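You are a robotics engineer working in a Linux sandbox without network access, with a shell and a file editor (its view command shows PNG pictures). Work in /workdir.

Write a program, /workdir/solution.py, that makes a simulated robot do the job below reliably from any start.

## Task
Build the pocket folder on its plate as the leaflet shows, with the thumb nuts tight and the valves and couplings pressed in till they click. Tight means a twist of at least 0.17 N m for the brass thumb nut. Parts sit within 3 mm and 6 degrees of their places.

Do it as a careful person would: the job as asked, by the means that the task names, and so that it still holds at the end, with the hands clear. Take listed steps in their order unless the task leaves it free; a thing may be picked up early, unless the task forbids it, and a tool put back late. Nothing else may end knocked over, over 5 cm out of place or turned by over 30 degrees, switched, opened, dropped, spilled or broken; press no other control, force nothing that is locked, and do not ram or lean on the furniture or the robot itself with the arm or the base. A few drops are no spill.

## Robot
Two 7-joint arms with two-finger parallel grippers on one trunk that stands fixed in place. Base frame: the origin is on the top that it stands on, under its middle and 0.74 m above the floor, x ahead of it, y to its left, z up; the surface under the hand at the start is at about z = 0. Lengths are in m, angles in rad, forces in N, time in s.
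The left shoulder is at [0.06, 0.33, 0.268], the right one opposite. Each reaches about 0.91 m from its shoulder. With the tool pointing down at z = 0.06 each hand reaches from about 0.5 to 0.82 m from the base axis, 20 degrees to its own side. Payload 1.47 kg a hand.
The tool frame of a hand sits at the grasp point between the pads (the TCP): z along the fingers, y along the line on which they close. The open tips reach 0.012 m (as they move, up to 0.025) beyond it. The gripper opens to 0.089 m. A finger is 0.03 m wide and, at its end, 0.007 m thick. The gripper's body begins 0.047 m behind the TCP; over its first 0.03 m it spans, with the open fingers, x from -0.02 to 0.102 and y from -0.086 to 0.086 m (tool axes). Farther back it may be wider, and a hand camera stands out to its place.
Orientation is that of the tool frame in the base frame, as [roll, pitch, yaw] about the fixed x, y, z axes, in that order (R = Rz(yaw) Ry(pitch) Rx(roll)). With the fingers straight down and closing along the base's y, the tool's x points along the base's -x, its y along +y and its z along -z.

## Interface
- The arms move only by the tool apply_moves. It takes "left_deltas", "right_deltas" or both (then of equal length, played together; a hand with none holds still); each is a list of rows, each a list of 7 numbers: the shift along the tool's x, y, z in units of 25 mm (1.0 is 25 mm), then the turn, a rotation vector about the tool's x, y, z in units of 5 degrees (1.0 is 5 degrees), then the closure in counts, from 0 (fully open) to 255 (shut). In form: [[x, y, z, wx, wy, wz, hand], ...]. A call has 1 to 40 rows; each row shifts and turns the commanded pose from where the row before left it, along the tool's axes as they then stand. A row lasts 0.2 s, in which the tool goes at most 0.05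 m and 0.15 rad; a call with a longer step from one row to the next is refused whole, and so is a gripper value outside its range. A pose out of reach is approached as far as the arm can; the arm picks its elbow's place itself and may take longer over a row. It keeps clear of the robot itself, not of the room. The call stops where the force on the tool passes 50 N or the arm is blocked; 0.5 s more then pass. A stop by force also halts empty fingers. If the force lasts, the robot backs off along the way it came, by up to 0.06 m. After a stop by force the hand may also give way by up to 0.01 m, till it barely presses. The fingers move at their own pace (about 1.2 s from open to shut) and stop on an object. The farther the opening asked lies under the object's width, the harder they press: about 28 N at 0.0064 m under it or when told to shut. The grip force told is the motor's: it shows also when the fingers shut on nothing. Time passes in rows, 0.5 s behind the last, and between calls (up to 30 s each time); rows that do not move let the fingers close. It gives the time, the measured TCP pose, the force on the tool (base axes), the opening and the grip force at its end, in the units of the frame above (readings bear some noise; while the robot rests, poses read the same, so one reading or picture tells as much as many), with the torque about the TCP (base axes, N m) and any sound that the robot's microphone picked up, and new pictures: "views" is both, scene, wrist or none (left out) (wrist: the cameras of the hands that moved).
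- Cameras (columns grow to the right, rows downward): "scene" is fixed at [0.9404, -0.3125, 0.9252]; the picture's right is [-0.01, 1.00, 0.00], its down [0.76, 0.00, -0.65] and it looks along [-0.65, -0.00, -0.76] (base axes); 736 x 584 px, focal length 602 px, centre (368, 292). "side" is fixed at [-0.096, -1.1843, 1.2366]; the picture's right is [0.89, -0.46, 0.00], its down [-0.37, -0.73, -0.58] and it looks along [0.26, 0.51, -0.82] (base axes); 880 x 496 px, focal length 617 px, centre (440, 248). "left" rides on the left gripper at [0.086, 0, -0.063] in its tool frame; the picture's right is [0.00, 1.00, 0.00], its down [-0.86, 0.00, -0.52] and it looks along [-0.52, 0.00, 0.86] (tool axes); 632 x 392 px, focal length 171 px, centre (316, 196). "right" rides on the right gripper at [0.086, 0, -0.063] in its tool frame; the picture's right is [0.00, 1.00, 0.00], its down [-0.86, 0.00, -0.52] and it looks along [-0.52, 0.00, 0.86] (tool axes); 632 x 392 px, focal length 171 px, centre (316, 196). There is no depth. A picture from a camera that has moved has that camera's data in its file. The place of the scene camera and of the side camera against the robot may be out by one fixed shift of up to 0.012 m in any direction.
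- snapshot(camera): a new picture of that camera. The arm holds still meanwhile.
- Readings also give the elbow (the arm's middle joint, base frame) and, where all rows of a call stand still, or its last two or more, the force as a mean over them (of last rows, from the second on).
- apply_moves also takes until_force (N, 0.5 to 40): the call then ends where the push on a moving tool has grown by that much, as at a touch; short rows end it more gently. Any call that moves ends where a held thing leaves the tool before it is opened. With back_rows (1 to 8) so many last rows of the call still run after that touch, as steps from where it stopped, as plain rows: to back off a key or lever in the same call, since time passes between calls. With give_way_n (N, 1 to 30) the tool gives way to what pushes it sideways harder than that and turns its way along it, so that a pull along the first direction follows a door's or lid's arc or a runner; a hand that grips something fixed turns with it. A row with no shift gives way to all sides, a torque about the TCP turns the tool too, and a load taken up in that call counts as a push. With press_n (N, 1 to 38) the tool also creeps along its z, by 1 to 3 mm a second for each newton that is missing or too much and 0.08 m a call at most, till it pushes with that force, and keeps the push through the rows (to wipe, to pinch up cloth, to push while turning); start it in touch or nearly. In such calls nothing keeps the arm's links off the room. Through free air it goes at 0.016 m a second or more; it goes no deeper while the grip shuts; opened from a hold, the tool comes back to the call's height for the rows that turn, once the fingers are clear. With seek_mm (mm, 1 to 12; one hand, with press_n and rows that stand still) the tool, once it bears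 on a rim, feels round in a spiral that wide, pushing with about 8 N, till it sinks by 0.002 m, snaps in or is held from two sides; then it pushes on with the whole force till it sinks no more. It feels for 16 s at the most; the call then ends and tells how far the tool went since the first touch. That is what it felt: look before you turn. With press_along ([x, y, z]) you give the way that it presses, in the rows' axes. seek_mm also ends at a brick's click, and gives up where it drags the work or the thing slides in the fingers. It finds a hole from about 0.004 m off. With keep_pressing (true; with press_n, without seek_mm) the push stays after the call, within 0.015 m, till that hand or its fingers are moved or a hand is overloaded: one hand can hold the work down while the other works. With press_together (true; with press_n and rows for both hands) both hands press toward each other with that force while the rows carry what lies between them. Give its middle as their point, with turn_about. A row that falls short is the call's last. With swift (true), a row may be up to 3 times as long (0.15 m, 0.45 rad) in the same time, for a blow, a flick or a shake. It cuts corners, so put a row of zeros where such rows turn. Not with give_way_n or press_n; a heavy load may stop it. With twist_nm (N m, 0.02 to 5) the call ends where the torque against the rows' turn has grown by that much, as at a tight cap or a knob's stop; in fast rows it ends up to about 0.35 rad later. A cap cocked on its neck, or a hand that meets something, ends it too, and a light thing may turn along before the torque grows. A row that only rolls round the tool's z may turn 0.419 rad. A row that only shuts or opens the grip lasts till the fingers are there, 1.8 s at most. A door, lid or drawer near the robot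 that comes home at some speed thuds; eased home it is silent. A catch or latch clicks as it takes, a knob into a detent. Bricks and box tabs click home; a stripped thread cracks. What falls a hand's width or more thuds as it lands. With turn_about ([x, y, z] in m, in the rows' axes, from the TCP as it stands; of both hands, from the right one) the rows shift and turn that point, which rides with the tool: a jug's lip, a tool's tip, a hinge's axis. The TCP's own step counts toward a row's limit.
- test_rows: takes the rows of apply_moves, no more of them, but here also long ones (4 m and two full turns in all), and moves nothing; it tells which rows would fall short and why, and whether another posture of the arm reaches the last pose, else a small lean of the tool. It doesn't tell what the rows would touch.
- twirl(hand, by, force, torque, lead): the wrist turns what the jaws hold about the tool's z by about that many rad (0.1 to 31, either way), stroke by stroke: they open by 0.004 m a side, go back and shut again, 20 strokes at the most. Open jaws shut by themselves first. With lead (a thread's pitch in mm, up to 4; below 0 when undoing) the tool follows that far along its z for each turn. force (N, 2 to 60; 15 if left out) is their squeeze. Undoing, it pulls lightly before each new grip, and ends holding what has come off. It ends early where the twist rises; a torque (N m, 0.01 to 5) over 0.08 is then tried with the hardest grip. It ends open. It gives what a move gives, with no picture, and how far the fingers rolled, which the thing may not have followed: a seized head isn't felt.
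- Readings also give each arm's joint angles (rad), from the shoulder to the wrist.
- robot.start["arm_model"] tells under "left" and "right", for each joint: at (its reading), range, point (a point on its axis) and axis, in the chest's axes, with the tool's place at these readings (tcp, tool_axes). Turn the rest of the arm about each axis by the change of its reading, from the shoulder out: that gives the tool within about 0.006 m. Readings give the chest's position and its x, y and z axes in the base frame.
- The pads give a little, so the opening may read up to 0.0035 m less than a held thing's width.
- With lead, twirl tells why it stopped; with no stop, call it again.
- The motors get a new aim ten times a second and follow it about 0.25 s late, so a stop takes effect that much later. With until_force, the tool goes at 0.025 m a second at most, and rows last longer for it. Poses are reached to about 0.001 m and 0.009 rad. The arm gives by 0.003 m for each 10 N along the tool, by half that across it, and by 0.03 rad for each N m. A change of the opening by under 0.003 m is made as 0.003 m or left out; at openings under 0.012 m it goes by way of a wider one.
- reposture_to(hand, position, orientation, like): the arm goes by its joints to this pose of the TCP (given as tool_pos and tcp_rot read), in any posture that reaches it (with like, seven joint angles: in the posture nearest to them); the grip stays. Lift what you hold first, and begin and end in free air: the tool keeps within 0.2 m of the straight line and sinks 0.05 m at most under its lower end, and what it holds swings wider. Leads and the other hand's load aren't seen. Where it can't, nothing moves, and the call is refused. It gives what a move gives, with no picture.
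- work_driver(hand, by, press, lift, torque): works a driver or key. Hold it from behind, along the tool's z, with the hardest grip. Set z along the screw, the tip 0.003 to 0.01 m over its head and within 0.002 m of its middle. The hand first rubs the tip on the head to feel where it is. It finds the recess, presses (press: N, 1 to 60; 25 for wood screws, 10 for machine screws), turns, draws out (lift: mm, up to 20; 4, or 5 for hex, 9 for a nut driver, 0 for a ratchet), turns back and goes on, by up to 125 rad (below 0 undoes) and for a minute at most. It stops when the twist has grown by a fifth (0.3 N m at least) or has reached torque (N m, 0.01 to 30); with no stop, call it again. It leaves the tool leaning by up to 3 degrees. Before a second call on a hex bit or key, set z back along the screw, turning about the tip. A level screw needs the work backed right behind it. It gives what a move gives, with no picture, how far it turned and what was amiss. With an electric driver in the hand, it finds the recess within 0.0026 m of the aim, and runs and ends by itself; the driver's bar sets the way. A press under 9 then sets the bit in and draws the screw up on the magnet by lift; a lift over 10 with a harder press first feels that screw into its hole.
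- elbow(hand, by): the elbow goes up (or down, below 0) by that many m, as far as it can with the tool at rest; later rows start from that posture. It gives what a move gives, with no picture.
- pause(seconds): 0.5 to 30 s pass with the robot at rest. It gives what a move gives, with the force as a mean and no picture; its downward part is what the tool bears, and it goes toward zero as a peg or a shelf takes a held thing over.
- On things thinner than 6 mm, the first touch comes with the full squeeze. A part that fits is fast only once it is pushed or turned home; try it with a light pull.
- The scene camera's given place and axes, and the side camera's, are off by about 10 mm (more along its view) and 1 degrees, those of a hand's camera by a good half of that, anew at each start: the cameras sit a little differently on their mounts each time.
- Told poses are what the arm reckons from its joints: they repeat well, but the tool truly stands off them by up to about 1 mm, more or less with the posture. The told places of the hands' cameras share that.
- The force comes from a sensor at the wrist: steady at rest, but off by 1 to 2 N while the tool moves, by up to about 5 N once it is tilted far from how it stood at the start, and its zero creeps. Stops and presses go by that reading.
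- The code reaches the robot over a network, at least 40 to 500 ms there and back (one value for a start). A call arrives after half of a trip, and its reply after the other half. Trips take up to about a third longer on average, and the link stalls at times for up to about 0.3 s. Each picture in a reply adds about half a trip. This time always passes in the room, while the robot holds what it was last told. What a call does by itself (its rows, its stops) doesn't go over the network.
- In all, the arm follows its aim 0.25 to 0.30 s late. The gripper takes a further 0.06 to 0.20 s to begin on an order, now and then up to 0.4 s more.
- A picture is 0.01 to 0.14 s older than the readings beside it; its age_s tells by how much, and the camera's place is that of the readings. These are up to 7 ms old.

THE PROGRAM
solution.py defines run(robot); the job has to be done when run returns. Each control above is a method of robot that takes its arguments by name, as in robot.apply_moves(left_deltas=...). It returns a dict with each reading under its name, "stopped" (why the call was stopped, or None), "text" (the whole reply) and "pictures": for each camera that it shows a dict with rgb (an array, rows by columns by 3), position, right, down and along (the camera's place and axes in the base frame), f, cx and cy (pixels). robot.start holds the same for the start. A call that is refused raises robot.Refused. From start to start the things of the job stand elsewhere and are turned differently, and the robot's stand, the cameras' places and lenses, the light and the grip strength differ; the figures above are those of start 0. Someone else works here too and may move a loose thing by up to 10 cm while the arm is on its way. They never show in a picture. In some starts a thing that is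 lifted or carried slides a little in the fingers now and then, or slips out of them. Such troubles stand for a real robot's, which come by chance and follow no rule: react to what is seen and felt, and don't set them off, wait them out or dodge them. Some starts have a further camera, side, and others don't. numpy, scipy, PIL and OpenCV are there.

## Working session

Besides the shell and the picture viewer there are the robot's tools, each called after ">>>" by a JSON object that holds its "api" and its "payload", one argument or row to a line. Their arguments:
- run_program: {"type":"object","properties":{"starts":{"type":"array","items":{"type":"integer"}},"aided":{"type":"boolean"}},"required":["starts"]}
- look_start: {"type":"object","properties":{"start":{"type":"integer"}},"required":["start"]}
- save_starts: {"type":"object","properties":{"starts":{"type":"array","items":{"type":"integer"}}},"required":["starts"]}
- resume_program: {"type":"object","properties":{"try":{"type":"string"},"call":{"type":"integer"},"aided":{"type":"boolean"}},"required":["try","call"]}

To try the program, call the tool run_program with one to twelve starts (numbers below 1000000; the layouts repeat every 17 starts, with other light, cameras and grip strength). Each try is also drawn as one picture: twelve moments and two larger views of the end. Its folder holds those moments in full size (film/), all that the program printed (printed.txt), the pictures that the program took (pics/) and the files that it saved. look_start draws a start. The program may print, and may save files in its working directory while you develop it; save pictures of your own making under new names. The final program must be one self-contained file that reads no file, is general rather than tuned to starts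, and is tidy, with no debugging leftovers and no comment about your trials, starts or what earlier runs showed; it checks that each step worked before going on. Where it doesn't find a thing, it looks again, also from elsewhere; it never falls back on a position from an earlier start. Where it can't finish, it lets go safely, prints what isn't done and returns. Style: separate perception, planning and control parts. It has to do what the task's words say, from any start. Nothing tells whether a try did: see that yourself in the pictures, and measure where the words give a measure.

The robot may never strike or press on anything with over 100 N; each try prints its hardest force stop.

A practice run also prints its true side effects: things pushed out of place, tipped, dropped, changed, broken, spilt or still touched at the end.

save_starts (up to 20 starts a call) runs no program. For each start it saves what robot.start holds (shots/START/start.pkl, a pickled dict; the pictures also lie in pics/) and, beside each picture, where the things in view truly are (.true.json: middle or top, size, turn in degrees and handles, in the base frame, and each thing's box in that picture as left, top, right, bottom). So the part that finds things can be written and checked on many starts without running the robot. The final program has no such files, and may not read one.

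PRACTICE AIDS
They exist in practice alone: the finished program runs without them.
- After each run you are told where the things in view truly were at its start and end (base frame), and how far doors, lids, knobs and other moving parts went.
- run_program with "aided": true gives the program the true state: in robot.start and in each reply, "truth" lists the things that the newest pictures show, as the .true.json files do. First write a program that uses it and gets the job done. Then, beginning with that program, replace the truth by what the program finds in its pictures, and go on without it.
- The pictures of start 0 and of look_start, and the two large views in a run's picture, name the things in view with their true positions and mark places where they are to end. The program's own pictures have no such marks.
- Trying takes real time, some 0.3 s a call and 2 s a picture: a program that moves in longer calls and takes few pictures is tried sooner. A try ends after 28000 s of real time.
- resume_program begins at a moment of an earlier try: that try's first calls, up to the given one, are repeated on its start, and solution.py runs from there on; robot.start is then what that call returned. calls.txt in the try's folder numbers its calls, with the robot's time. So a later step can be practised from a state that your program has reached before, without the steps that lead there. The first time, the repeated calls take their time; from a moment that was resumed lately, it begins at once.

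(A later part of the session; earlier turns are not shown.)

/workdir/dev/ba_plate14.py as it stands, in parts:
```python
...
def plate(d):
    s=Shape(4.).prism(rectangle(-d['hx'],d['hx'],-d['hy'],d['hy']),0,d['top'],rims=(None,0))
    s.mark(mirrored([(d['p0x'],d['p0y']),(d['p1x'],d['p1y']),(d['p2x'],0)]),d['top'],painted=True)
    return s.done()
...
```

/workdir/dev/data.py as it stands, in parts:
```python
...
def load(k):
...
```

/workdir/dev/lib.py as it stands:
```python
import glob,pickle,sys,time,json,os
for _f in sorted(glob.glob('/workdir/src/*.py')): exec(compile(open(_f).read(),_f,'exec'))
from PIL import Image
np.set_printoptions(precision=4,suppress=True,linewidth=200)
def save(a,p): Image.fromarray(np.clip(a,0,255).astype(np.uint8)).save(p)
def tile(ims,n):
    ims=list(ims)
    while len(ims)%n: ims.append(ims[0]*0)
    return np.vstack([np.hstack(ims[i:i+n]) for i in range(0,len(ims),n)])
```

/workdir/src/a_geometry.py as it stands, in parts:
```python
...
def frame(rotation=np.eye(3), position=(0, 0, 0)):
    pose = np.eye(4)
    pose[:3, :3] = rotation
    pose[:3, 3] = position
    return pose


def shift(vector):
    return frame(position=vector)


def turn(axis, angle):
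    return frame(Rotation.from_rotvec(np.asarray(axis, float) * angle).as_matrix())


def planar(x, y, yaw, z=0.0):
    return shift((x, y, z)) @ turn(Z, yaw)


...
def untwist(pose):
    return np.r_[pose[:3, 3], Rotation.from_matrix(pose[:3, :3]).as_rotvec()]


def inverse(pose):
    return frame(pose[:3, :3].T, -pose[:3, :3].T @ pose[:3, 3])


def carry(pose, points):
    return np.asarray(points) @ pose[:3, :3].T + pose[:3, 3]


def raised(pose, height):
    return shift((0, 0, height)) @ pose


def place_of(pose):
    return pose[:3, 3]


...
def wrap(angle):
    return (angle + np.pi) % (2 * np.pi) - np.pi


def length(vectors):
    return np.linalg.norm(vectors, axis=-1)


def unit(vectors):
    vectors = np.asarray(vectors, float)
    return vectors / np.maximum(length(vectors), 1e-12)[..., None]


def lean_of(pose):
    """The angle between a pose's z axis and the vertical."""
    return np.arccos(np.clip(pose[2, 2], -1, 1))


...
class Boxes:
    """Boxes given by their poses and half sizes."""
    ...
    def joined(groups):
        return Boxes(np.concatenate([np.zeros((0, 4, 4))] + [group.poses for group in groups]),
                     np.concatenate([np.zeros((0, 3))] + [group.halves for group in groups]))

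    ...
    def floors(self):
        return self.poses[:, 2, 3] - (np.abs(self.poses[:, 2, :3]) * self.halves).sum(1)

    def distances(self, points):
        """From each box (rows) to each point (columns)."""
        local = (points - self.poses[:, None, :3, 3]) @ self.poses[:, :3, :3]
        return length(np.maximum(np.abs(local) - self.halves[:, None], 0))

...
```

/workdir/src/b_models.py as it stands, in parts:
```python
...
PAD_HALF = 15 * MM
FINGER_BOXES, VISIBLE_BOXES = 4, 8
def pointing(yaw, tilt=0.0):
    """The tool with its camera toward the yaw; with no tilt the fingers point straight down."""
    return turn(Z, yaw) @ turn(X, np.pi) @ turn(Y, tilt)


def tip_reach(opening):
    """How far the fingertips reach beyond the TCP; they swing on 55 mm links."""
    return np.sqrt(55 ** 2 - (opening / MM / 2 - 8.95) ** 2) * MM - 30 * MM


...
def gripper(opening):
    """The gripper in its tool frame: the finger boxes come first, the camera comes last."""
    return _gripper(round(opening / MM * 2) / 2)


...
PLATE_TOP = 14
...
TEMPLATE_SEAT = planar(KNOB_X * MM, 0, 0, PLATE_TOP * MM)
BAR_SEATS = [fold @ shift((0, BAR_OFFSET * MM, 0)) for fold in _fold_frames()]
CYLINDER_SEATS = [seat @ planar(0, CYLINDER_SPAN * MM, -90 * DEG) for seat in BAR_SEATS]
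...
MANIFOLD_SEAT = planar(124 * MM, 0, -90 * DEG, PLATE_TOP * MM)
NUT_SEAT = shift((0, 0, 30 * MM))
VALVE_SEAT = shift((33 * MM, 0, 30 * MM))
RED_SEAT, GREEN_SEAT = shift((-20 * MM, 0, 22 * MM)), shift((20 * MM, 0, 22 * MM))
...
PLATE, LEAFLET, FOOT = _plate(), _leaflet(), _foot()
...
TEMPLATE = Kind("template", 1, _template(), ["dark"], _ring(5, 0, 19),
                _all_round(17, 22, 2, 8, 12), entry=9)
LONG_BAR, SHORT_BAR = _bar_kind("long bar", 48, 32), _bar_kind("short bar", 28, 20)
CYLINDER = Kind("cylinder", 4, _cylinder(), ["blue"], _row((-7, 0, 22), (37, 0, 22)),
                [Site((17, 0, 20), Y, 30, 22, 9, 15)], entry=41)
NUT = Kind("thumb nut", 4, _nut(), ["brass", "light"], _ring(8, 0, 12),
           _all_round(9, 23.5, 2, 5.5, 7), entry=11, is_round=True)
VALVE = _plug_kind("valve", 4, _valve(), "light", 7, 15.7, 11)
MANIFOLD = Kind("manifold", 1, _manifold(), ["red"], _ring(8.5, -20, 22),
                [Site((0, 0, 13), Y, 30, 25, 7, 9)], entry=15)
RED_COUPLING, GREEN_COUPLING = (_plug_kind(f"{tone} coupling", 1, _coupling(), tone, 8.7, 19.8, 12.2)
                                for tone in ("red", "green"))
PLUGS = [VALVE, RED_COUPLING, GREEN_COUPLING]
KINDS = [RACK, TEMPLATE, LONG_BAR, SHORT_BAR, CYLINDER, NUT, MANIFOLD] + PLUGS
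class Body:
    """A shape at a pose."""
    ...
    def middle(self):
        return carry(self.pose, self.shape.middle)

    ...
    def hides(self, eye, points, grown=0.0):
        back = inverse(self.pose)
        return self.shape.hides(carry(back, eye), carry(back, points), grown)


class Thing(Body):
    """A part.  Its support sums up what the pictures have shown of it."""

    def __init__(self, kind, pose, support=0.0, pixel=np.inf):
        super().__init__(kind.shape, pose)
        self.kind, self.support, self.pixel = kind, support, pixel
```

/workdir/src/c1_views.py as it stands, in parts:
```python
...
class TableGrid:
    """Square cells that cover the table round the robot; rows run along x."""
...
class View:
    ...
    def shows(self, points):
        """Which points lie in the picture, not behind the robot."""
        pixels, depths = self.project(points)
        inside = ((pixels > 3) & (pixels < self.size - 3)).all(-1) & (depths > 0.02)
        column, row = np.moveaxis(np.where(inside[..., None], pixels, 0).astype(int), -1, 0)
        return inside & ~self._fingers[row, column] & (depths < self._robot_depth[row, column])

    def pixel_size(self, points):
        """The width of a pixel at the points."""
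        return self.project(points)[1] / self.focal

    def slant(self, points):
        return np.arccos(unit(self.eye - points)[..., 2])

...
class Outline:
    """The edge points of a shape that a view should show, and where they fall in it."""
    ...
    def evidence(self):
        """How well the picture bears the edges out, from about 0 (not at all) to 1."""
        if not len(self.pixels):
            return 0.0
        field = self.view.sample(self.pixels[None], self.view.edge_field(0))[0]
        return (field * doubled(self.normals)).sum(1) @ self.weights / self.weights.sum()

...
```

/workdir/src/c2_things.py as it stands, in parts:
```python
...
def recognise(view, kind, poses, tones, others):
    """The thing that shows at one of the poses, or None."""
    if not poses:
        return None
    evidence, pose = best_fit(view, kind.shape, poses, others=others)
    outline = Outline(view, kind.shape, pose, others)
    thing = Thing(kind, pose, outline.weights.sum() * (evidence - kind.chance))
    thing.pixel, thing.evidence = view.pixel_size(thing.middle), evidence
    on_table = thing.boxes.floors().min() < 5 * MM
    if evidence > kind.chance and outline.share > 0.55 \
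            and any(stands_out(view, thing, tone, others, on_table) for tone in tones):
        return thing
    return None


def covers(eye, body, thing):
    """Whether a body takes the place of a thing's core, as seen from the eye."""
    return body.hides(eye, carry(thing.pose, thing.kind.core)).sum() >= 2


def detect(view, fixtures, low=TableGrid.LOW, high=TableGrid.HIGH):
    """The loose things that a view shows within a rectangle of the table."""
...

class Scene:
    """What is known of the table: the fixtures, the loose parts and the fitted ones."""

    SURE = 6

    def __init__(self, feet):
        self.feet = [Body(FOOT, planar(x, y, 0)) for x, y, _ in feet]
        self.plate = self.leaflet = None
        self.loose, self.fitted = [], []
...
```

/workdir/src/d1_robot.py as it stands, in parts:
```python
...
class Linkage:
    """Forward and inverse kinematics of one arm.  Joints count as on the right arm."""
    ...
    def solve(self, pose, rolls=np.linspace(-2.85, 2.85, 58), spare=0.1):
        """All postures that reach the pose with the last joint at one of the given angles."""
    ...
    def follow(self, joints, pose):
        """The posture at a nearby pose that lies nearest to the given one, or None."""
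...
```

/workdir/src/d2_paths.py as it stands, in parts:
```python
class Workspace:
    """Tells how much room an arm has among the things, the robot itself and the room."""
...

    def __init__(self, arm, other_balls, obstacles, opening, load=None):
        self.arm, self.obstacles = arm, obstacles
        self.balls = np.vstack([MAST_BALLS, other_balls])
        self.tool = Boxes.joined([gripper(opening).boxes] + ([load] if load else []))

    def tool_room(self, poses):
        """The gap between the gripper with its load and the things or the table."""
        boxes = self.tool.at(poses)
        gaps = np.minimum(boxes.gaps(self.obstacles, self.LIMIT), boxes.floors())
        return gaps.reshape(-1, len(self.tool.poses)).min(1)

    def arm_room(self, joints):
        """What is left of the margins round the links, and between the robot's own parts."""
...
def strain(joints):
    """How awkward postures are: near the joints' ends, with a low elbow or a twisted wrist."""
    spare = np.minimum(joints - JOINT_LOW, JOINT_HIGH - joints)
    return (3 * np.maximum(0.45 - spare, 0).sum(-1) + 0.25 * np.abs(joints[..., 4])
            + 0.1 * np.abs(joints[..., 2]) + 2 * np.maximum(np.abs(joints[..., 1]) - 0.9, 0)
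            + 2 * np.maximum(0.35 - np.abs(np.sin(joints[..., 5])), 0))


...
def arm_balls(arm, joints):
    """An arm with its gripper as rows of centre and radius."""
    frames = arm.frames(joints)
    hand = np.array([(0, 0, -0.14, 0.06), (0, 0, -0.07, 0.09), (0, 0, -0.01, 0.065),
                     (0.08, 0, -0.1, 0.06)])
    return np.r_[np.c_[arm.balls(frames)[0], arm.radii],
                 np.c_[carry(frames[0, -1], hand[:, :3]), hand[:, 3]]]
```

```bash
cd /workdir; grep -h "stopped in row" runs/00*_start3/printed.txt | head -3 | cut -c100-900; grep -h -i "heard" runs/0*/printed.txt | cut -c1-200 | head; python3 - <<'E'
import pickle
L=pickle.load(open('data/17.pkl','rb'))
print(L['start']['text'][:1500]); print([k for k in L['start']])
E
```

```text
.1 -4.1  0.6 -2.  -0.3] stopped in row 7 (left hand): the force on the tool changed by as much as was asked; the commanded pose now lies on the row's line, as far along as the tool got ["left joints allow a turn about the tool's z of: [4.363, -2.443]", "stopped in row 7 (left hand): the force on the tool changed by as much as was asked; the commanded pose now lies on the row's line, as far along as the tool got"]
0.4 -4.5 -3.6  3.   0.4] stopped in row 20 (right hand): the force on the tool changed by as much as was asked; the commanded pose now lies on the row's line, as far along as the tool got ["right joints allow a turn about the tool's z of: [1.047, -5.585]", "stopped in row 20 (right hand): the force on the tool changed by as much as was asked; the commanded pose now lies on the row's line, as far along as the tool got"]
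.5 -10.2  -1.6   3.    3.5] stopped in row 8 (right hand): the force on the tool changed by as much as was asked; the commanded pose now lies on the row's line, as far along as the tool got ["right joints allow a turn about the tool's z of: [1.222, -5.411]", "stopped in row 8 (right hand): the force on the tool changed by as much as was asked; the commanded pose now lies on the row's line, as far along as the tool got"]
 309.7 right press25 [358.  104.5  66.9] F [-0.1, -3.6, 24.6] T [-0.35, -0.03, 0.07] w 0.0139 27.7  None ['heard: snap']
 297.5 right press [358.2 105.7  66.2] F [-0.5, -4.6, 35.7] T [-0.58, 0.03, 0.05] w 0.0139 28.3  None ['heard: snap']
heard: snap
clock: 0.0
left_tool_pos: [0.388, -0.0506, 0.3265]
left_tcp_rot: [-3.141, 0.0, -3.141]
left_contact_force: [0.0, 0.0, 0.0]
left_torque: [0.0, 0.0, 0.0]
left_grip_width: 0.0888
left_gripper_force: 0.1
left_joint angles: [0.848, 0.08, 0.012, 1.663, -0.002, 1.398, -2.281]
left_elbow: [0.1101, 0.273, 0.5559]
right_tool_pos: [0.0679, -0.7304, 0.288]
right_tcp_rot: [-3.141, 0.0, 3.14]
right_contact_force: [0.0, 0.0, 0.0]
right_torque: [0.0, 0.0, 0.0]
right_grip_width: 0.0888
right_gripper_force: 0.0
right_joint angles: [-1.51, -0.264, -0.037, 2.14, -0.01, 1.264, 1.6]
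right_elbow: [0.0561, -0.3049, 0.565]
chest position: [0.0001, 0.0002, 0.2681]
chest axes: [[1.0, 0.0, 0.0], [0.0, 1.0, 0.0], [0.0, 0.0, 1.0]]
['stopped', 'text', 'clock', 'left_tool_pos', 'left_tcp_rot', 'left_contact_force', 'left_torque', 'left_grip_width', 'left_gripper_force', 'left_joint angles', 'left_elbow', 'right_tool_pos', 'right_tcp_rot', 'right_contact_force', 'right_torque', 'right_grip_width', 'right_gripper_force', 'right_joint angles', 'right_elbow', 'chest position', 'chest axes', 'truth', 'pictures', 'arm_model']
```

```bash
cd /workdir; for r in 011 012; do echo == $r; cat runs/${r}_start3/solution.py; cut -c1-600 runs/${r}_start3/printed.txt | tail -20; done
```

```text
== 011
exec(open('/workdir/dev/ex.py').read())
def run(robot):
    last=[robot.pause(seconds=0.5)]; R=H(robot,'right',last,255)
    along=[float(v) for v in R.pose[:3,:3].T@-Z]
    o=R.hold(20,'press',press_n=36,press_along=along); print(o['text'])
    R.took(robot.pause(seconds=1),'pause')
    R.hold(3,'still')
    R.grip(0.022)
    for k in range(5): R.go(up(R.pose,0.004),tag='up4')
    R.go(up(R.pose,0.06))
    G=shift((0,0,0.004+tip(0.025)))@DOWN; goal=pl(29.1,-149.9,(90-3.5)*DEG,44)@G
    R.grip(0.034); R.go(up(goal,0.06)); R.go(goal,until_force=6)
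    for t in (0.25,0.35,0.45,0.6,0.8):
        o=robot.twirl(hand='right',by=1.5,force=15,torque=t,lead=1.0); R.c=cl(o['right_grip_width']); R.took(o,'twirl%.2f'%t)
chest position: [-0.0001, 0.0001, 0.2679]
chest axes: [[1.0, 0.0, 0.0004], [0.0, 1.0, 0.0001], [-0.0004, -0.0001, 1.0]]
heard: snap
 299.3 right pause [358.2 105.7  66.1] F [-0.6, -4.7, 35.7] T [-0.56, 0.02, 0.07] w 0.0139 28.1  None []
 300.8 right still [358.2 105.7  66.1] F [-0.5, -4.6, 35.7] T [-0.57, 0.03, 0.06] w 0.0139 28.3 [0. 0. 0. 0. 0. 0.] None []
 302.6 right grip [358.2 105.9  66.2] F [-0.7, 0.2, 0.9] T [0.07, -0.07, 0.05] w 0.0229 0.0 [ 0.1 -0.  -0.2  0.   0.   0. ] None []
 304.7 right up4 [358.4 107.3  64.6] F [1.9, 4.8, 22.5] T [-0.11, -0.12, 0.05] w 0.0232 5.0 [ 4.2  0.1  4.  -1.5 19.   0.9] None []
 306.4 right up4 [358.3 107.9  64.8] F [-1.7, 0.8, 2.8] T [0.03, -0.1, 0.05] w 0.0215 0.0 [ 2.5 -0.2  2.9  5.5 -5.   0.8] stopped in row 3 (right hand): the held thing left the tool; the commanded pose is now the measured one []
 307.8 right up4 [358.1 107.6  68.1] F [-0.6, -0.2, 0.6] T [0.08, -0.08, 0.05] w 0.0215 0.0 [ 0.1 -0.2  0.8 -1.1  0.  -1.7] None []
 309.2 right up4 [358.  107.7  71.1] F [-0.6, -0.2, 0.4] T [0.04, -0.08, 0.05] w 0.0215 0.0 [ 0.6 -0.1  0.8  0.   0.   0. ] None []
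 310.6 right up4 [358.2 107.6  74.1] F [-0.7, -0.3, 0.8] T [0.1, -0.09, 0.06] w 0.0215 0.1 [0.5 0.2 0.9 0.  0.  0. ] None []
 312.2 right go [357.3 107.1 132.9] F [-0.6, -0.3, 0.6] T [0.09, -0.08, 0.05] w 0.0215 0.1 [ 0.2 -0.9  1.3  0.   0.   0. ] None []
 313.6 right grip [357.4 107.1 132.8] F [-0.6, -0.3, 0.9] T [0.1, -0.08, 0.05] w 0.0336 0.2 [ 0.2 -0.8  1.4  1.1 -0.   1.7] None []
 321.2 right go [354.9  49.4 131.9] F [0.1, 0.2, 0.2] T [-0.03, 0.01, 0.0] w 0.0336 0.1 [ 0.3 -0.5  0.9  3.6  0.   2.4] None []
 324.8 right go [354.   49.8  72. ] F [0.2, 0.1, 0.4] T [-0.02, 0.03, 0.0] w 0.0336 0.0 [-0.1  0.4  0.8  3.6 -0.  -6.6] None []
 337.1 right twirl0.25 [354.5  50.   72. ] F [0.2, 0.1, 0.5] T [-0.03, 0.03, 0.0] w 0.0365 0.1  the twist at the wrist rose to the torque asked for ['fingers rolled: 0.035', 'strokes: 2']
 349.0 right twirl0.35 [354.5  50.6  71.8] F [-0.1, 0.2, 0.6] T [-0.03, -0.02, 0.0] w 0.0357 0.1  the twist at the wrist rose to the torque asked for ['fingers rolled: 0.017', 'strokes: 2']
 365.1 right twirl0.45 [354.2  49.5  71.3] F [-0.7, -2.9, 0.5] T [-0.03, 0.03, 0.02] w 0.0357 0.0  None ['fingers rolled: 1.501', 'strokes: 3']
 373.4 right twirl0.60 [354.1  50.2  71.1] F [-0.1, 0.4, 0.5] T [-0.06, -0.03, 0.0] w 0.036 0.0  None ['fingers rolled: 1.501', 'strokes: 2']
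 381.9 right twirl0.80 [353.5  47.7  69.6] F [-0.5, -2.8, -0.4] T [-0.12, 0.01, 0.01] w 0.0371 0.0  None ['fingers rolled: 1.501', 'strokes: 2']
== 012
exec(open('/workdir/dev/lib.py').read())
def run(robot):
    rd=dict(robot.start); H={s:Hand(robot,s,rd) for s in ('left','right')}
    none=Boxes.joined([])
    def space(h): 
        o=H['left' if h.side=='right' else 'right']; return Workspace(h.arm,arm_balls(o.arm,o.joints),none,h.opening)
    def travel(h,T,pick=0):
        t=time.time(); sp=space(h); ps=sp.postures(T,h.joints)
        if not ps: print('no posture',place_of(T)); return
        c,q=ps[min(pick,len(ps)-1)]; path=PathPlanner(sp,h.joints,q).plan(); t=time.time()-t
        if not path: print('no path'); return
        for w in path:
            q0=h.joints; c0=rd['clock']
            try: o=h.go_by_joints(w)
            except robot.Refused as e: print('REFUSED',place_of(T),w,'room',sp.arm_room(np.linspace(q0,w,20)).min(),e); return
            print(h.side,place_of(T),'n',len(path),'dq %.2f dt %.1f err %.3f room %.3f plan %.2f'%(np.abs(w-q0).max(),rd['clock']-c0,np.abs(h.joints-w).max(),sp.arm_room(np.linspace(q0,w,20)).min(),t),np.round(w,2),o['stopped'])
        return True
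    L,R=H['left'],H['right']
    for h in (L,R): h.move(raised(h.pose,0.38-h.pose[2,3]))
    travel(L,planar(0.05,0.7,90*DEG,0.38)@DOWN)
    R.set_opening(0.04)
    rng=np.random.default_rng(1)
    for k in range(26):
        if k<18: r=rng.uniform(0.085,0.2); a=rng.uniform(-2.5,2.5); p=np.array([0.06,-0.33])+r*np.array([np.cos(a),np.sin(a)])
        else: r=rng.uniform(0.08,0.15); a=rng.uniform(-2.2,1.0); p=r*np.array([np.cos(a),np.sin(a)])
        best=None
        for i in range(40):
            T=planar(*p,rng.uniform(-3.14,3.14),0.15)@DOWN@turn(Y,-rng.choice([0,15,30])*DEG)
            if space(R).postures(T,R.joints): best=T; break
        if best is None: print('none',p,r); continue
        if travel(R,best):
            g=raised(best,-0.06); q=R.arm.follow(R.joints,g)
            rows=[np.r_[r_,140].tolist() for r_ in R._rows(g,0.025)]
            print('   down',None if q is None else round(space(R).arm_room(q)[0],3),robot.test_rows(right_deltas=rows)['text'][:200].replace('\n',' '))
            if q is not None and space(R).arm_room(q)[0]>0:
                o=R.move(g); print('   went',(place_of(R.pose)-place_of(g))*1000,'drift',np.round(R.joints-q,2),round(space(R).arm_room(R.joints)[0],3),o['stopped']); R.move(best)
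right [-0.069 -0.114  0.15 ] n 6 dq 0.71 dt 3.3 err 0.012 room 0.026 plan 0.38 [ 1.03 -0.45 -0.02  1.85  0.41  1.39 -0.78] None
right [-0.069 -0.114  0.15 ] n 6 dq 0.70 dt 1.8 err 0.006 room 0.040 plan 0.38 [ 1.15 -0.57 -0.56  1.15  0.87  1.73 -0.72] None
right [-0.069 -0.114  0.15 ] n 6 dq 0.70 dt 2.5 err 0.004 room 0.025 plan 0.38 [ 1.3  -0.93  0.14  1.36  0.82  1.54 -0.18] None
right [-0.069 -0.114  0.15 ] n 6 dq 0.70 dt 2.6 err 0.011 room 0.045 plan 0.38 [ 1.45 -1.28  0.84  1.58  0.77  1.35  0.36] None
right [-0.069 -0.114  0.15 ] n 6 dq 0.56 dt 1.6 err 0.010 room 0.097 plan 0.38 [ 1.67 -0.9   0.59  2.14  0.39  1.24 -0.15] None
right [-0.069 -0.114  0.15 ] n 6 dq 0.56 dt 1.7 err 0.027 room 0.012 plan 0.38 [ 1.88 -0.51  0.34  2.71  0.01  1.13 -0.65] None
   down 0.001 every row is in reach
   went [-0.0804  0.5879 -0.3   ] drift [ 0.02  0.01 -0.02 -0.   -0.01 -0.    0.01] 0.001 None
right [-0.0248 -0.1106  0.15  ] n 1 dq 0.98 dt 2.1 err 0.006 room 0.003 plan 0.01 [ 1.86 -0.8   0.08  2.92  0.07  1.02 -1.65] None
   down 0.004 every row is in reach
   went [ 0.1366 -0.3582  0.3   ] drift [ 0. -0. -0.  0. -0.  0.  0.] 0.004 None
right [ 0.1307 -0.0353  0.15  ] n 2 dq 0.95 dt 2.3 err 0.057 room 0.004 plan 0.06 [ 1.81 -1.11 -0.6   2.55 -0.1   1.63 -0.71] None
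right [ 0.1307 -0.0353  0.15  ] n 2 dq 2.81 dt 4.1 err 0.048 room 0.021 plan 0.06 [ 1.5  -0.61 -0.31  2.85  0.07  0.75  2.05] None
   down 0.02 every row is in reach
   went [ 0.1603 -0.2212 -0.2   ] drift [-0.01  0.    0.01  0.    0.01 -0.   -0.01] 0.02 None
right [ 0.1264 -0.0355  0.15  ] n 1 dq 2.43 dt 3.8 err 0.015 room 0.015 plan 0.01 [ 1.34 -0.27  0.08  2.53 -0.09  1.13 -0.35] None
   down -0.019 every row is in reach
right [-0.037  -0.0903  0.15  ] n 7 dq 0.91 dt 2.9 err 0.041 room 0.016 plan 0.42 [ 1.79 -0.62 -0.82  1.8   0.39  0.79  0.04] None
REFUSED [-0.037  -0.0903  0.15  ] [ 2.2522 -0.964  -1.7367  1.0773  0.8578  0.4536  0.445 ] room 0.1811817013235038 it found no way there; nothing moved
none [ 0.093  -0.0038] 0.0930755575547666
```

```bash
cd /workdir; df -h . | tail -1; ls runs/015_start33/pics | head -8; du -sh runs/015_start33/*; head -12 runs/015_start33/calls.txt; cat dev/t2.py
```

```text
/dev/vda        252G  2.5G   79G   3% /
000_left.json
000_left.png
000_right.json
000_right.png
000_scene.json
000_scene.png
000_side.json
000_side.png
4.0K	runs/015_start33/calls.txt
2.7M	runs/015_start33/film
1.4M	runs/015_start33/film.png
17M	runs/015_start33/log.pkl
7.8M	runs/015_start33/pics
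4.0K	runs/015_start33/printed.txt
4.0K	runs/015_start33/solution.py
1 1.7 s apply_moves
2 3.0 s apply_moves
3 6.9 s reposture_to
4 10.0 s reposture_to
5 11.3 s apply_moves
6 11.5 s snapshot
7 14.8 s reposture_to
8 16.2 s apply_moves
9 16.4 s snapshot
10 18.4 s reposture_to
11 19.7 s apply_moves
12 19.9 s snapshot
exec(open('/workdir/dev/data.py').read())
ims=[];LF={}
for k in range(17,34):
    L,views,P,near=loadcal(k); t=time.time()
    vs=[v for v in views if v.tag=='high' and v.side==near]
    e,B=find_leaflet(vs,P); t=time.time()-t
    vs2=[v for v in views if v.side==near and Outline(v,LEAFLET,B).share>0.15]
    B2=fit(vs2,LEAFLET,B,np.array([0.02, 0.02, 0.002, 0.2 * DEG, 1 * DEG, 0.2]),B); LF[k]=B2
    print(k,round(e,2),round(Outline(vs[0],LEAFLET,B).share,2),np.round(untwist(inverse(P)@B)*1000),np.round(untwist(inverse(P)@B2)*1000),round(t,1))
    v=vs[0]; u,w=np.meshgrid(np.arange(-230,230,1.5),np.arange(320,-20,-1.5)); pts=carry(B2@turn(Z,-np.pi/2)@turn(X,60*DEG),np.dstack([u,w,u*0])*MM)
    ims.append(v.sample(v.project(pts)[0]).astype(np.uint8))
pickle.dump(LF,open('data/leaf.pkl','wb'))
save(tile(ims,6),'pics/a.png')
```

```bash
cd /workdir; git init -q . 2>/dev/null; printf 'runs\ndata\npics\nshots\nstart0\n' > .gitignore; git add -A >/dev/null; git -c user.name=dev -c user.email=dev@x commit -qm "before planner" 
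python3 - <<'E'
import re
p='/workdir/src/d2_paths.py'; s=open(p).read()
s=s.replace('''    def __init__(self, arm, other_balls, obstacles, opening, load=None):
        self.arm, self.obstacles = arm, obstacles
''','''    def __init__(self, arm, other_balls, obstacles, floor, opening, load=None):
        self.arm, self.obstacles, self.floor = arm, obstacles, floor
''')
s=s.replace('''"""The gap between the gripper with its load and the things or the table."""''','''"""The gap between the gripper with its load and the things or the floor set for it."""''')
s=s.replace("boxes.gaps(self.obstacles, self.LIMIT), boxes.floors())","boxes.gaps(self.obstacles, self.LIMIT), boxes.floors() - self.floor)")
open(p,'w').write(s)
p='/workdir/src/b_models.py'; s=open(p).read()
s=s.replace('''    """A part.  Its support sums up what the pictures have shown of it."""

    def __init__(self, kind, pose, support=0.0, pixel=np.inf):
        super().__init__(kind.shape, pose)
        self.kind, self.support, self.pixel = kind, support, pixel''','''    """A part, with the evidence and pixel size of its best view and the support of all views."""

    def __init__(self, kind, pose, evidence=0.0, pixel=np.inf, support=0.0):
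        super().__init__(kind.shape, pose)
        self.kind, self.evidence, self.pixel, self.support = kind, evidence, pixel, support''')
open(p,'w').write(s)
p='/workdir/src/c2_things.py'; s=open(p).read()
s=s.replace('''    thing = Thing(kind, pose, outline.weights.sum() * (evidence - kind.chance))
    thing.pixel, thing.evidence = view.pixel_size(thing.middle), evidence
''','''    thing = Thing(kind, pose, evidence, view.pixel_size(carry(pose, kind.anchor)),
                  outline.weights.sum() * (evidence - kind.chance))
''')
i=s.index('class Scene:')
open(p,'w').write(s[:i].rstrip()+'\n')
E
cat > src/c3_scene.py <<'E'


class Scene:
    """What is known of the table: the fixtures, the loose parts and the fitted ones."""

    SURE = 6

    def __init__(self, feet):
        self.feet = [Body(FOOT, planar(x, y, 0)) for x, y, _ in feet]
        self.plate = self.leaflet = None
        self.loose, self.fitted = [], []
        self.ground = [place_of(foot.pose)[:2] for foot in self.feet]
        self.grid = TableGrid(0.04, 0.007)
        self.unseen = np.ones(self.grid.points.shape[:2], bool)

    @property
    def fixtures(self):
        return self.feet + [body for body in (self.plate, self.leaflet) if body] + self.fitted

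    def bodies(self, but=None):
        return [body for body in self.fixtures + self.loose if body is not but]

    def obstacles(self, but=None):
        return Boxes.joined([body.boxes for body in self.bodies(but)])

    def wanted(self, kind):
        return kind.count - sum(thing.kind is kind for thing in self.fitted)

    def at_hand(self, kind):
        """The loose things of a kind that are best borne out, no more than there can be."""
        things = [thing for thing in self.loose if thing.kind is kind]
        return sorted(things, key=lambda thing: -thing.support)[:self.wanted(kind)]

    def sure(self, kind):
        return [thing for thing in self.at_hand(kind) if thing.support > self.SURE]

    def observe(self, view, around=None, reach=0.16):
        """Brings the loose things up to date with a view, or with its part round a point."""
        low, high = (TableGrid.LOW, TableGrid.HIGH) if around is None \
            else (around[:2] - reach, around[:2] + reach)
        found = detect(view, self.fixtures, low, high)
        for old in list(self.loose):
            if not ((old.middle[:2] > low).all() and (old.middle[:2] < high).all()):
                continue
            new = next((new for new in found if new.kind is old.kind
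                        and length(new.middle - old.middle) < 15 * MM), None)
            if new:
                found.remove(new)
                self._merge(old, new)
            else:
                self._check(view, old)
        for new in found:
            rivals = [old for old in self.loose
                      if covers(view.eye, old, new) or covers(view.eye, new, old)]
            if all(new.support > old.support for old in rivals):
                self.loose = [old for old in self.loose if old not in rivals] + [new]
        self.ground += [thing.middle[:2] for thing in self.loose if thing.support > 3 * self.SURE]
        if around is None:
            self._note_seen(view)

    def confirm(self, view, thing):
        """Measures a thing anew in a close view; tells whether it shows where it should."""
        new = recognise(view, thing.kind, [thing.pose], thing.kind.tones, self.bodies(but=thing))
        if new and thing in self.loose:
            thing.pose, thing.pixel = new.pose, new.pixel
            return True
        return False

    @staticmethod
    def _merge(old, new):
        moved = length(new.middle - old.middle) > 3 * new.pixel + 2 * MM
        if new.pixel < 1.2 * old.pixel or (moved and new.support > 2 * Scene.SURE):
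            old.pose, old.evidence, old.pixel = new.pose, new.evidence, new.pixel
        old.support += new.support

    def _check(self, view, old):
        """Looks whether a thing is still there, and forgets it if it plainly isn't."""
        others = self.bodies(but=old)
        outline = Outline(view, old.shape, old.pose, others)
        pixel = view.pixel_size(old.middle)
        if outline.share < 0.7 or pixel > max(1.6 * MM, old.pixel) \
                or view.slant(old.middle) > 52 * DEG:
            return
        new = recognise(view, old.kind, [old.pose], old.kind.tones, others)
        if new:
            self._merge(old, new)
        elif outline.evidence() < 0.4 * old.kind.chance and pixel < 1.2 * old.pixel:
            self.loose.remove(old)
        else:
            old.support = old.support / 2 - 2
            if old.support < 0:
                self.loose.remove(old)

    def _note_seen(self, view):
        points = self.grid.points.reshape(-1, 3).astype(float)
        seen = view.shows(points) & (view.pixel_size(points) < 1.8 * MM) \
            & (view.slant(points) < 52 * DEG)
        for body in self.feet + [self.leaflet]:
            seen &= ~body.hides(view.eye, points)
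        self.unseen &= ~seen.reshape(self.unseen.shape)

    def next_spot(self, centre, spread):
        """Where most of the table near a centre is still unseen, or None."""
        points = self.grid.points
        behind = carry(inverse(self.leaflet.pose), points)
        likely = np.exp(-(length(points[..., :2] - centre[:2]) / spread) ** 2) \
            * ((behind[..., 0] < 0) | (np.abs(behind[..., 1]) > 0.22))
        gain = ndimage.gaussian_filter(likely * self.unseen, 2.5, mode="constant") * self.unseen
        if gain.max() < 0.01:
            return None
        spot = points.reshape(-1, 3)[gain.argmax()].astype(float)
        self.unseen &= length(points - spot) > 0.09
        return spot

    def free_spots(self, but=None):
        """Places on the table with the free room round each."""
        points = self.grid.points.reshape(-1, 3).astype(float)
        ground = np.vstack(self.ground + [carry(self.plate.pose, PLATE.corners)[:, :2]])
        points = points[Delaunay(ground).find_simplex(points[:, :2]) >= 0]
        room = np.minimum(self.obstacles(but).distances(points).min(0),
                          length(points[:, :2]) - MAST_BALLS[0, 3])
        return points * (1, 1, 0), room
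E
cat > src/d3_transfers.py <<'E'


SIDES = {"left": 1, "right": -1}
OTHER = {"left": "right", "right": "left"}
TILTS = np.array([0, 15, -15, 30, -30, 45, -38, 58]) * DEG
PARTS_HEIGHT, TRAVEL_HEIGHT, LEAFLET_HEIGHT = 0.035, 0.085, 0.29
RELEASE = 7 * MM

# A grip gives the tool's pose in the thing's frame.  A station is where a hand takes or leaves
# a thing: the tool's pose there, how far it is lifted to travel, and the posture up there.
Grip = namedtuple("Grip", "cost tool width")
Station = namedtuple("Station", "cost pose lift joints")
Transfer = namedtuple("Transfer", "cost side thing grip opening station goals")


def by_cost(options):
    return sorted(options, key=lambda option: option[0])


def pad_point(tilt, sunk, tip):
    """The middle of the level line across a pad that runs so far above its lowest corner."""
    rise = abs(np.sin(tilt))
    along = min(sunk / max(rise, 1e-9), 2 * PAD_HALF)
    back = (sunk + max(sunk - 2 * PAD_HALF * rise, 0)) / np.cos(tilt) / 2
    return np.array([np.sign(tilt) * (along / 2 - PAD_HALF), 0, tip - back])


def grips(thing):
    """The ways to take a thing as it lies."""
    floor = carry(thing.pose, thing.shape.corners)[:, 2].min()
    surface = np.vstack([thing.shape.points, thing.shape.corners])
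    for site in thing.kind.sites:
        axis, point = thing.pose[:3, :3] @ site.axis, carry(thing.pose, np.multiply(site.point, MM))
        if abs(axis[2]) > 0.35:
            continue
        width, deepest = site.width * MM, min(site.deepest * MM, point[2] - floor - 1.5 * MM)
        shares = (0, 0.5, -0.5, 1, -1) if site.reach > 5 else (0,)
        for across, tilt, share in itertools.product((axis, -axis), TILTS, shares):
            ahead = unit(np.cross(across, -Z))
            level = frame(np.column_stack([ahead, across, np.cross(ahead, across)]),
                          point + share * site.reach * MM * ahead)
            sunk = min(site.depth * MM + PAD_HALF * abs(np.sin(tilt)), deepest)
            tool = inverse(thing.pose) @ level @ turn(Y, tilt) \
                @ shift(-pad_point(tilt, sunk, tip_reach(width)))
            if gripper(width + 2 * MM).boxes.at(tool).distances(surface).min() > 0:
                yield Grip(site.cost + 2 * abs(tilt) + 0.6 * abs(share), tool, width)


def elbow_room(pose, opening, obstacles):
    """What is left of the margins, 4 mm at most, as the gripper comes straight down to a pose."""
    boxes = gripper(opening).boxes
    margins = np.where(np.arange(len(boxes.poses)) < FINGER_BOXES, 0.7 * MM, 4 * MM)
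    if (boxes.at(pose).floors() < margins).any():
        return -np.inf
    room = 4 * MM
    for heights in ([0], [0.008, 0.018, 0.03, 0.05]):
        if room > -MM:
            gaps = boxes.at([raised(pose, height) for height in heights]).gaps(obstacles, 8 * MM)
            room = min(room, (gaps.reshape(len(heights), -1) - margins).min())
    return room


def tightness(room):
    return 0.25 * (4 - room / MM)


def spins(kind, seat):
    """The poses that do for a seat."""
    count = 24 if kind in PLUGS else 12 if kind.is_round else 1
    return [seat @ turn(Z, 2 * np.pi * k / count) for k in range(count)]


class Planner:
    """Chooses hands, grips and postures.  The hand that doesn't work is taken to be parked."""

    def __init__(self, scene, arms):
        self.scene, self.arms = scene, arms
        self.failures = []
        self._stations = {}
        self.parked = {}
        for side, sign in SIDES.items():
            postures = arms[side].solve(shift((0.05, 0.7 * sign, 0.38)) @ pointing(sign * 90 * DEG))
            ahead = np.abs(wrap(postures[:, 0] + 90 * DEG))
            self.parked[side] = postures[(strain(postures) + ahead).argmin()]

    def space(self, side, opening, obstacles, load=None, other_joints=None):
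        other = OTHER[side]
        balls = arm_balls(self.arms[other], self.parked[other] if other_joints is None else other_joints)
        floor = PARTS_HEIGHT if self.scene.leaflet else LEAFLET_HEIGHT
        return Workspace(self.arms[side], balls, obstacles, floor, opening, load)

    def nearer_side(self, point):
        return min(SIDES, key=lambda side: length(point[:2] - self.arms[side].shoulder[:2]))

    def lookouts(self, side, opening, mount, spot, distance, near, yaws, tilts):
        """Postures in which the hand's camera looks at a spot, the best first."""
        space = self.space(side, opening, self.scene.obstacles())
        found = []
        for (rank, tilt), yaw in itertools.product(enumerate(tilts), yaws):
            camera = pointing(yaw, tilt) @ mount
            pose = shift(spot - distance * camera[:3, 2] - place_of(camera)) @ pointing(yaw, tilt)
            if len(found) < 12 and space.tool_room(pose)[0] > 0.025:
                found += [(cost + 0.6 * min(rank, 1), joints)
                          for cost, joints in space.postures(pose, near, 1)]
        return [joints for _, joints in by_cost(found)]

    def station(self, side, pose, opening, obstacles, near, load=None):
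        """How an arm gets down to a pose from the height at which it travels, or None."""
        key = (side, opening, (np.round(pose, 4) + 0.0).tobytes())
        if key not in self._stations:
            self._stations[key] = self._station(side, pose, opening, obstacles, near, load)
        return self._stations[key]

    def _station(self, side, pose, opening, obstacles, near, load):
        space = self.space(side, opening, obstacles, load)
        lift = max(TRAVEL_HEIGHT - space.tool.at(pose).floors().min(), 0.05)
        if space.tool_room(raised(pose, lift))[0] < 5 * MM:
            return None
        for cost, joints in space.postures(pose, near, 4):
            way = [joints]
            for height in np.linspace(0, lift, 4)[1:]:
                way.append(way[-1] if way[-1] is None else space.arm.follow(way[-1], raised(pose, height)))
            rooms = [0] if way[-1] is None else space.arm_room(np.array(way))
            if min(rooms) > 0:
                failed = sum(side == where and length(untwist(inverse(tried) @ pose) * (1, 1, 1, 0.05, 0.05, 0.05)) < 0.015
                             for where, tried in self.failures)
                return Station(cost + 40 * max(0, 0.02 - rooms[-1]) + 3 * failed, pose, lift, way[-1])
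        return None

    def _ends(self, kind, tool, width, goals, obstacles):
        """The tool's poses at those goals where the fingers can open, with their costs."""
        ends = []
        for goal in goals:
            pose = goal @ tool
            lean = np.pi - lean_of(pose)
            turning = [0]
            if kind is NUT and place_of(goal)[2] > PLATE_TOP * MM:
                if lean > 3 * DEG or length(place_of(inverse(tool))[:2]) > 2 * MM:
                    break
            room = elbow_room(pose, width + RELEASE, obstacles) if lean < 65 * DEG else -1
            if room > 0:
                ends.append((lean + tightness(room), pose))
        return by_cost(ends)

    def _leaving(self, side, kind, tool, width, ends, obstacles, near):
        load = kind.shape.boxes.at(inverse(tool))
        stations = [(cost, self.station(side, pose, width + RELEASE, obstacles, near, load))
                    for cost, pose in ends]
        return by_cost([station._replace(cost=station.cost + cost)
                        for cost, station in stations if station])

    def placings(self, side, held, width, goals, near):
        """The stations at which a held thing, given in the tool's frame, comes to one of the goals."""
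        self._stations.clear()
        obstacles, tool = self.scene.obstacles(), inverse(held.pose)
        ends = self._ends(held.kind, tool, width, goals, obstacles)
        return self._leaving(side, held.kind, tool, width, ends, obstacles, near)

    def transfer(self, things, goals, postures, enough=8):
        """The best way to bring one of the things to one of the goals, or None."""
        self._stations.clear()
        around = {thing: self.scene.obstacles(but=thing) for thing in things}
        options = by_cost([(grip.cost, grip, thing) for thing in things for grip in grips(thing)])
        found = []
        for _, grip, thing in options:
            if len(found) >= enough or any(plan.cost < grip.cost + 1 for plan in found):
                break
            pose, obstacles = thing.pose @ grip.tool, around[thing]
            room, opening = self._approach(pose, grip.width, obstacles)
            ends = self._ends(thing.kind, grip.tool, grip.width, goals, obstacles) if room > 0 else []
            for side, near in postures.items() if ends else ():
                take = self.station(side, pose, opening, obstacles, near)
                leave = take and self._leaving(side, thing.kind, grip.tool, grip.width, ends,
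                                               obstacles, take.joints)
                if leave:
                    cost = grip.cost + tightness(room) + take.cost + leave[0].cost
                    found.append(Transfer(cost, side, thing, grip, opening, take, goals))
        return by_cost(found)[0] if found else None

    @staticmethod
    def _approach(pose, width, obstacles):
        """The room for the open fingers, and the opening that leaves it."""
        for spare in (12 * MM, 7 * MM):
            room = elbow_room(pose, width + spare, obstacles)
            if room > 0:
                return min(room, spare - 6 * MM), width + spare
        return room, None

    def resting_poses(self, kind, but=None, count=5):
        """For each of the best free spots on the table, the poses in which a thing may lie there."""
        points, room = self.scene.free_spots(but)
        reach = np.min([np.abs(length(points[:, :2] - arm.shoulder[:2]) - 0.4)
                        for arm in self.arms.values()], 0)
        room = room - kind.shape.radius
        score = np.where(room > 0.015, np.minimum(room, 0.1) - 0.25 * reach
                         - 0.05 * length(points - place_of(self.scene.plate.pose)), -np.inf)
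        for _ in range(count):
            if score.max() > -np.inf:
                spot = points[score.argmax()]
                score[length(points - spot) < 0.1] = -np.inf
                yield [planar(*spot[:2], yaw) @ rest for rest in kind.rests
                       for yaw in np.arange(0, 360, 30) * DEG]

    def relay(self, things, goals, postures):
        """A transfer that lays one of the things down where it can be taken as the goals need."""
        for thing in things:
            for poses in self.resting_poses(thing.kind, but=thing):
                onward = [(self.transfer([Thing(thing.kind, pose)], goals, postures, 2), pose)
                          for pose in poses]
                onward = by_cost([(plan.cost, pose) for plan, pose in onward if plan])
                for count in (2, len(onward)) if onward else ():
                    plan = self.transfer([thing], [pose for _, pose in onward[:count]], postures)
                    if plan:
                        return plan
        return None
E
cat > dev/p1.py <<'E'
exec(open('/workdir/dev/lib.py').read())
KN={k.name:k for k in KINDS}
def world(k):
    W=pickle.load(open(f'/workdir/data/world{k}.pkl','rb')); arms={s:Linkage(s,W['start']) for s in SIDES}
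    sc=Scene([a.shoulder for a in arms.values()]); sc.plate=Body(PLATE,W['plate']); sc.leaflet=Body(LEAFLET,W['leaflet'])
    sc.loose=[Thing(KN[n],T,1,MM,50) for n,T in W['things']]; sc.ground+=[t.middle[:2] for t in sc.loose]
    return sc,Planner(sc,arms)
ORDER_=[(TEMPLATE,None,TEMPLATE_SEAT)]+[(k,None,s) for k,s in zip((LONG_BAR,SHORT_BAR,SHORT_BAR,LONG_BAR),BAR_SEATS)]+[(CYLINDER,None,s) for s in CYLINDER_SEATS]+[(NUT,5+i,NUT_SEAT) for i in range(4)]+[(VALVE,5+i,VALVE_SEAT) for i in range(4)]+[(MANIFOLD,None,MANIFOLD_SEAT),(RED_COUPLING,17,RED_SEAT),(GREEN_COUPLING,17,GREEN_SEAT)]
def desc(p):
    P=p.station.pose; return '%s c%.1f tilt%.0f op%.0f at %s'%(p.side[0],p.cost,np.degrees(np.arcsin(P[2,0])),(p.opening-p.grip.width)/MM,np.round(p.thing.middle[:2],2))
if __name__=='__main__':
  for k in map(int,sys.argv[1:]):
    sc,pl=world(k); post=dict(pl.parked); out=[]; T0=time.time()
    for kind,base,seat in ORDER_:
        S=(sc.plate if base is None else sc.fitted[base]).pose@seat; goals=spins(kind,S); t=time.time(); txt=''
        things=sc.at_hand(kind)
        if not things: txt='missing'
        else:
            p=pl.transfer(things,goals,post)
            if not p:
                p=pl.relay(things,goals,post)
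                if p:
                    txt='RELAY '+desc(p)+' -> '; st=pl.placings(p.side,Thing(kind,inverse(p.grip.tool)),p.grip.width,p.goals,p.station.joints)[0]
                    p.thing.pose=st.pose@inverse(p.grip.tool); p=pl.transfer(things,goals,post)
            if p: txt+=desc(p); sc.loose.remove(p.thing); post=dict(pl.parked); post[p.side]=p.station.joints
            else: txt+='NO PLAN '+str([np.round(t_.middle,3) for t_ in things]); sc.loose.remove(things[0])
        sc.fitted.append(Thing(kind,S))
        if os.environ.get('V') or 'RELAY' in txt or 'NO' in txt or (p and p.cost>7): print(k,kind.name,txt,'%.1fs'%(time.time()-t),flush=True)
    print(k,'total %.0f'%(time.time()-T0))
E
V=1 OMP_NUM_THREADS=1 python3 dev/p1.py 17
```

```text
17 template l c0.8 tilt0 op12 at [0.39 0.02] 0.1s
17 long bar l c0.8 tilt0 op12 at [ 0.22 -0.02] 0.1s
17 short bar l c1.2 tilt-0 op12 at [0.26 0.1 ] 0.2s
17 short bar r c4.9 tilt-38 op12 at [0.12 0.01] 1.6s
17 long bar missing 0.0s
17 cylinder r c0.9 tilt0 op12 at [ 0.12 -0.84] 0.2s
17 cylinder r c1.5 tilt-0 op12 at [ 0.34 -0.76] 0.2s
17 cylinder r c2.3 tilt-0 op12 at [ 0.23 -0.56] 0.2s
17 cylinder r c1.7 tilt0 op12 at [ 0.12 -0.54] 0.2s
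17 thumb nut r c0.9 tilt-0 op12 at [ 0.31 -0.63] 0.3s
17 thumb nut r c1.8 tilt0 op12 at [ 0.54 -0.74] 0.6s
17 thumb nut r c1.9 tilt-0 op12 at [ 0.42 -0.72] 0.7s
17 thumb nut RELAY r c4.7 tilt-38 op12 at [ 0.11 -0.41] -> r c0.9 tilt0 op12 at [0.28 0.  ] 2.6s
17 valve r c4.7 tilt58 op12 at [ 0.13 -0.63] 0.7s
17 valve r c4.9 tilt58 op12 at [ 0.15 -0.76] 0.5s
17 valve RELAY r c0.9 tilt0 op12 at [ 0.3  -0.55] -> r c4.4 tilt58 op12 at [0.28 0.  ] 3.4s
17 valve RELAY r c0.4 tilt-0 op12 at [ 0.52 -0.49] -> r c4.3 tilt58 op12 at [0.28 0.  ] 3.2s
17 manifold r c0.4 tilt0 op12 at [0.43 0.19] 0.0s
17 red coupling RELAY r c0.6 tilt-0 op12 at [ 0.53 -0.56] -> l c4.8 tilt58 op12 at [0.2  0.04] 2.9s
17 green coupling r c6.2 tilt58 op12 at [ 0.24 -0.67] 0.2s
17 total 18bash: git: command not found
bash: git: command not found
```

```bash
cd /workdir; rm -f .gitignore; export OMP_NUM_THREADS=1; (python3 dev/p1.py 18 19 20 21 22 23 24 25 > /tmp/a.txt 2>&1 &  python3 dev/p1.py 26 27 28 29 30 31 32 33 > /tmp/b.txt 2>&1; wait); cat /tmp/a.txt /tmp/b.txt | grep -v "valve RELAY\|coupling RELAY"; cat /tmp/a.txt /tmp/b.txt | grep -c "valve RELAY\|coupling RELAY"
```

```text
18 total 21
19 thumb nut RELAY l c5.3 tilt-38 op12 at [0.1  0.25] -> l c1.5 tilt-0 op12 at [0.36 0.56] 3.0s
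19 thumb nut RELAY l c3.4 tilt-30 op12 at [ 0.12 -0.03] -> l c1.4 tilt-0 op12 at [0.36 0.56] 4.5s
19 thumb nut NO PLAN [array([ 0.051, -0.067,  0.007])] 27.6s
19 total 57
20 thumb nut NO PLAN [array([0.081, 0.025, 0.007])] 32.7s
20 total 36
21 total 23
22 long bar NO PLAN [array([ 0.092, -0.042,  0.013])] 63.8s
22 thumb nut RELAY r c4.5 tilt-38 op12 at [ 0.09 -0.42] -> r c0.9 tilt0 op12 at [ 0.36 -0.6 ] 2.4s
22 total 76
23 thumb nut RELAY l c2.1 tilt-30 op12 at [ 0.14 -0.  ] -> l c2.0 tilt0 op12 at [0.36 0.6 ] 3.4s
23 total 9
24 thumb nut RELAY l c2.2 tilt-30 op12 at [ 0.13 -0.01] -> l c0.4 tilt0 op12 at [0.28 0.  ] 4.5s
24 valve NO PLAN [array([ 0.023, -0.386,  0.007])] 14.3s
24 total 31
25 thumb nut NO PLAN [array([0.15 , 0.298, 0.007])] 12.6s
25 valve NO PLAN [array([ 0.019, -0.277,  0.007])] 13.7s
25 total 33
26 cylinder NO PLAN [array([0.118, 0.035, 0.015])] 20.7s
26 valve NO PLAN [array([ 0.296, -0.099,  0.007])] 15.4s
26 total 61
27 valve NO PLAN [array([ 0.374, -0.096,  0.007])] 13.2s
27 total 32
28 valve NO PLAN [array([ 0.02 , -0.279,  0.007])] 14.9s
28 total 32
29 cylinder NO PLAN [array([0.096, 0.001, 0.015])] 26.4s
29 thumb nut RELAY l c4.3 tilt-30 op12 at [0.11 0.24] -> l c0.8 tilt0 op12 at [0.36 0.6 ] 2.8s
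29 total 46
30 total 12
31 thumb nut RELAY l c4.6 tilt-30 op12 at [0.13 0.25] -> l c0.9 tilt0 op12 at [0.24 0.68] 2.8s
31 total 17
32 total 11
33 cylinder NO PLAN [array([0.097, 0.052, 0.015])] 24.0s
33 valve NO PLAN [array([ 0.501, -0.154,  0.007])] 14.3s
33 total 54
38
```

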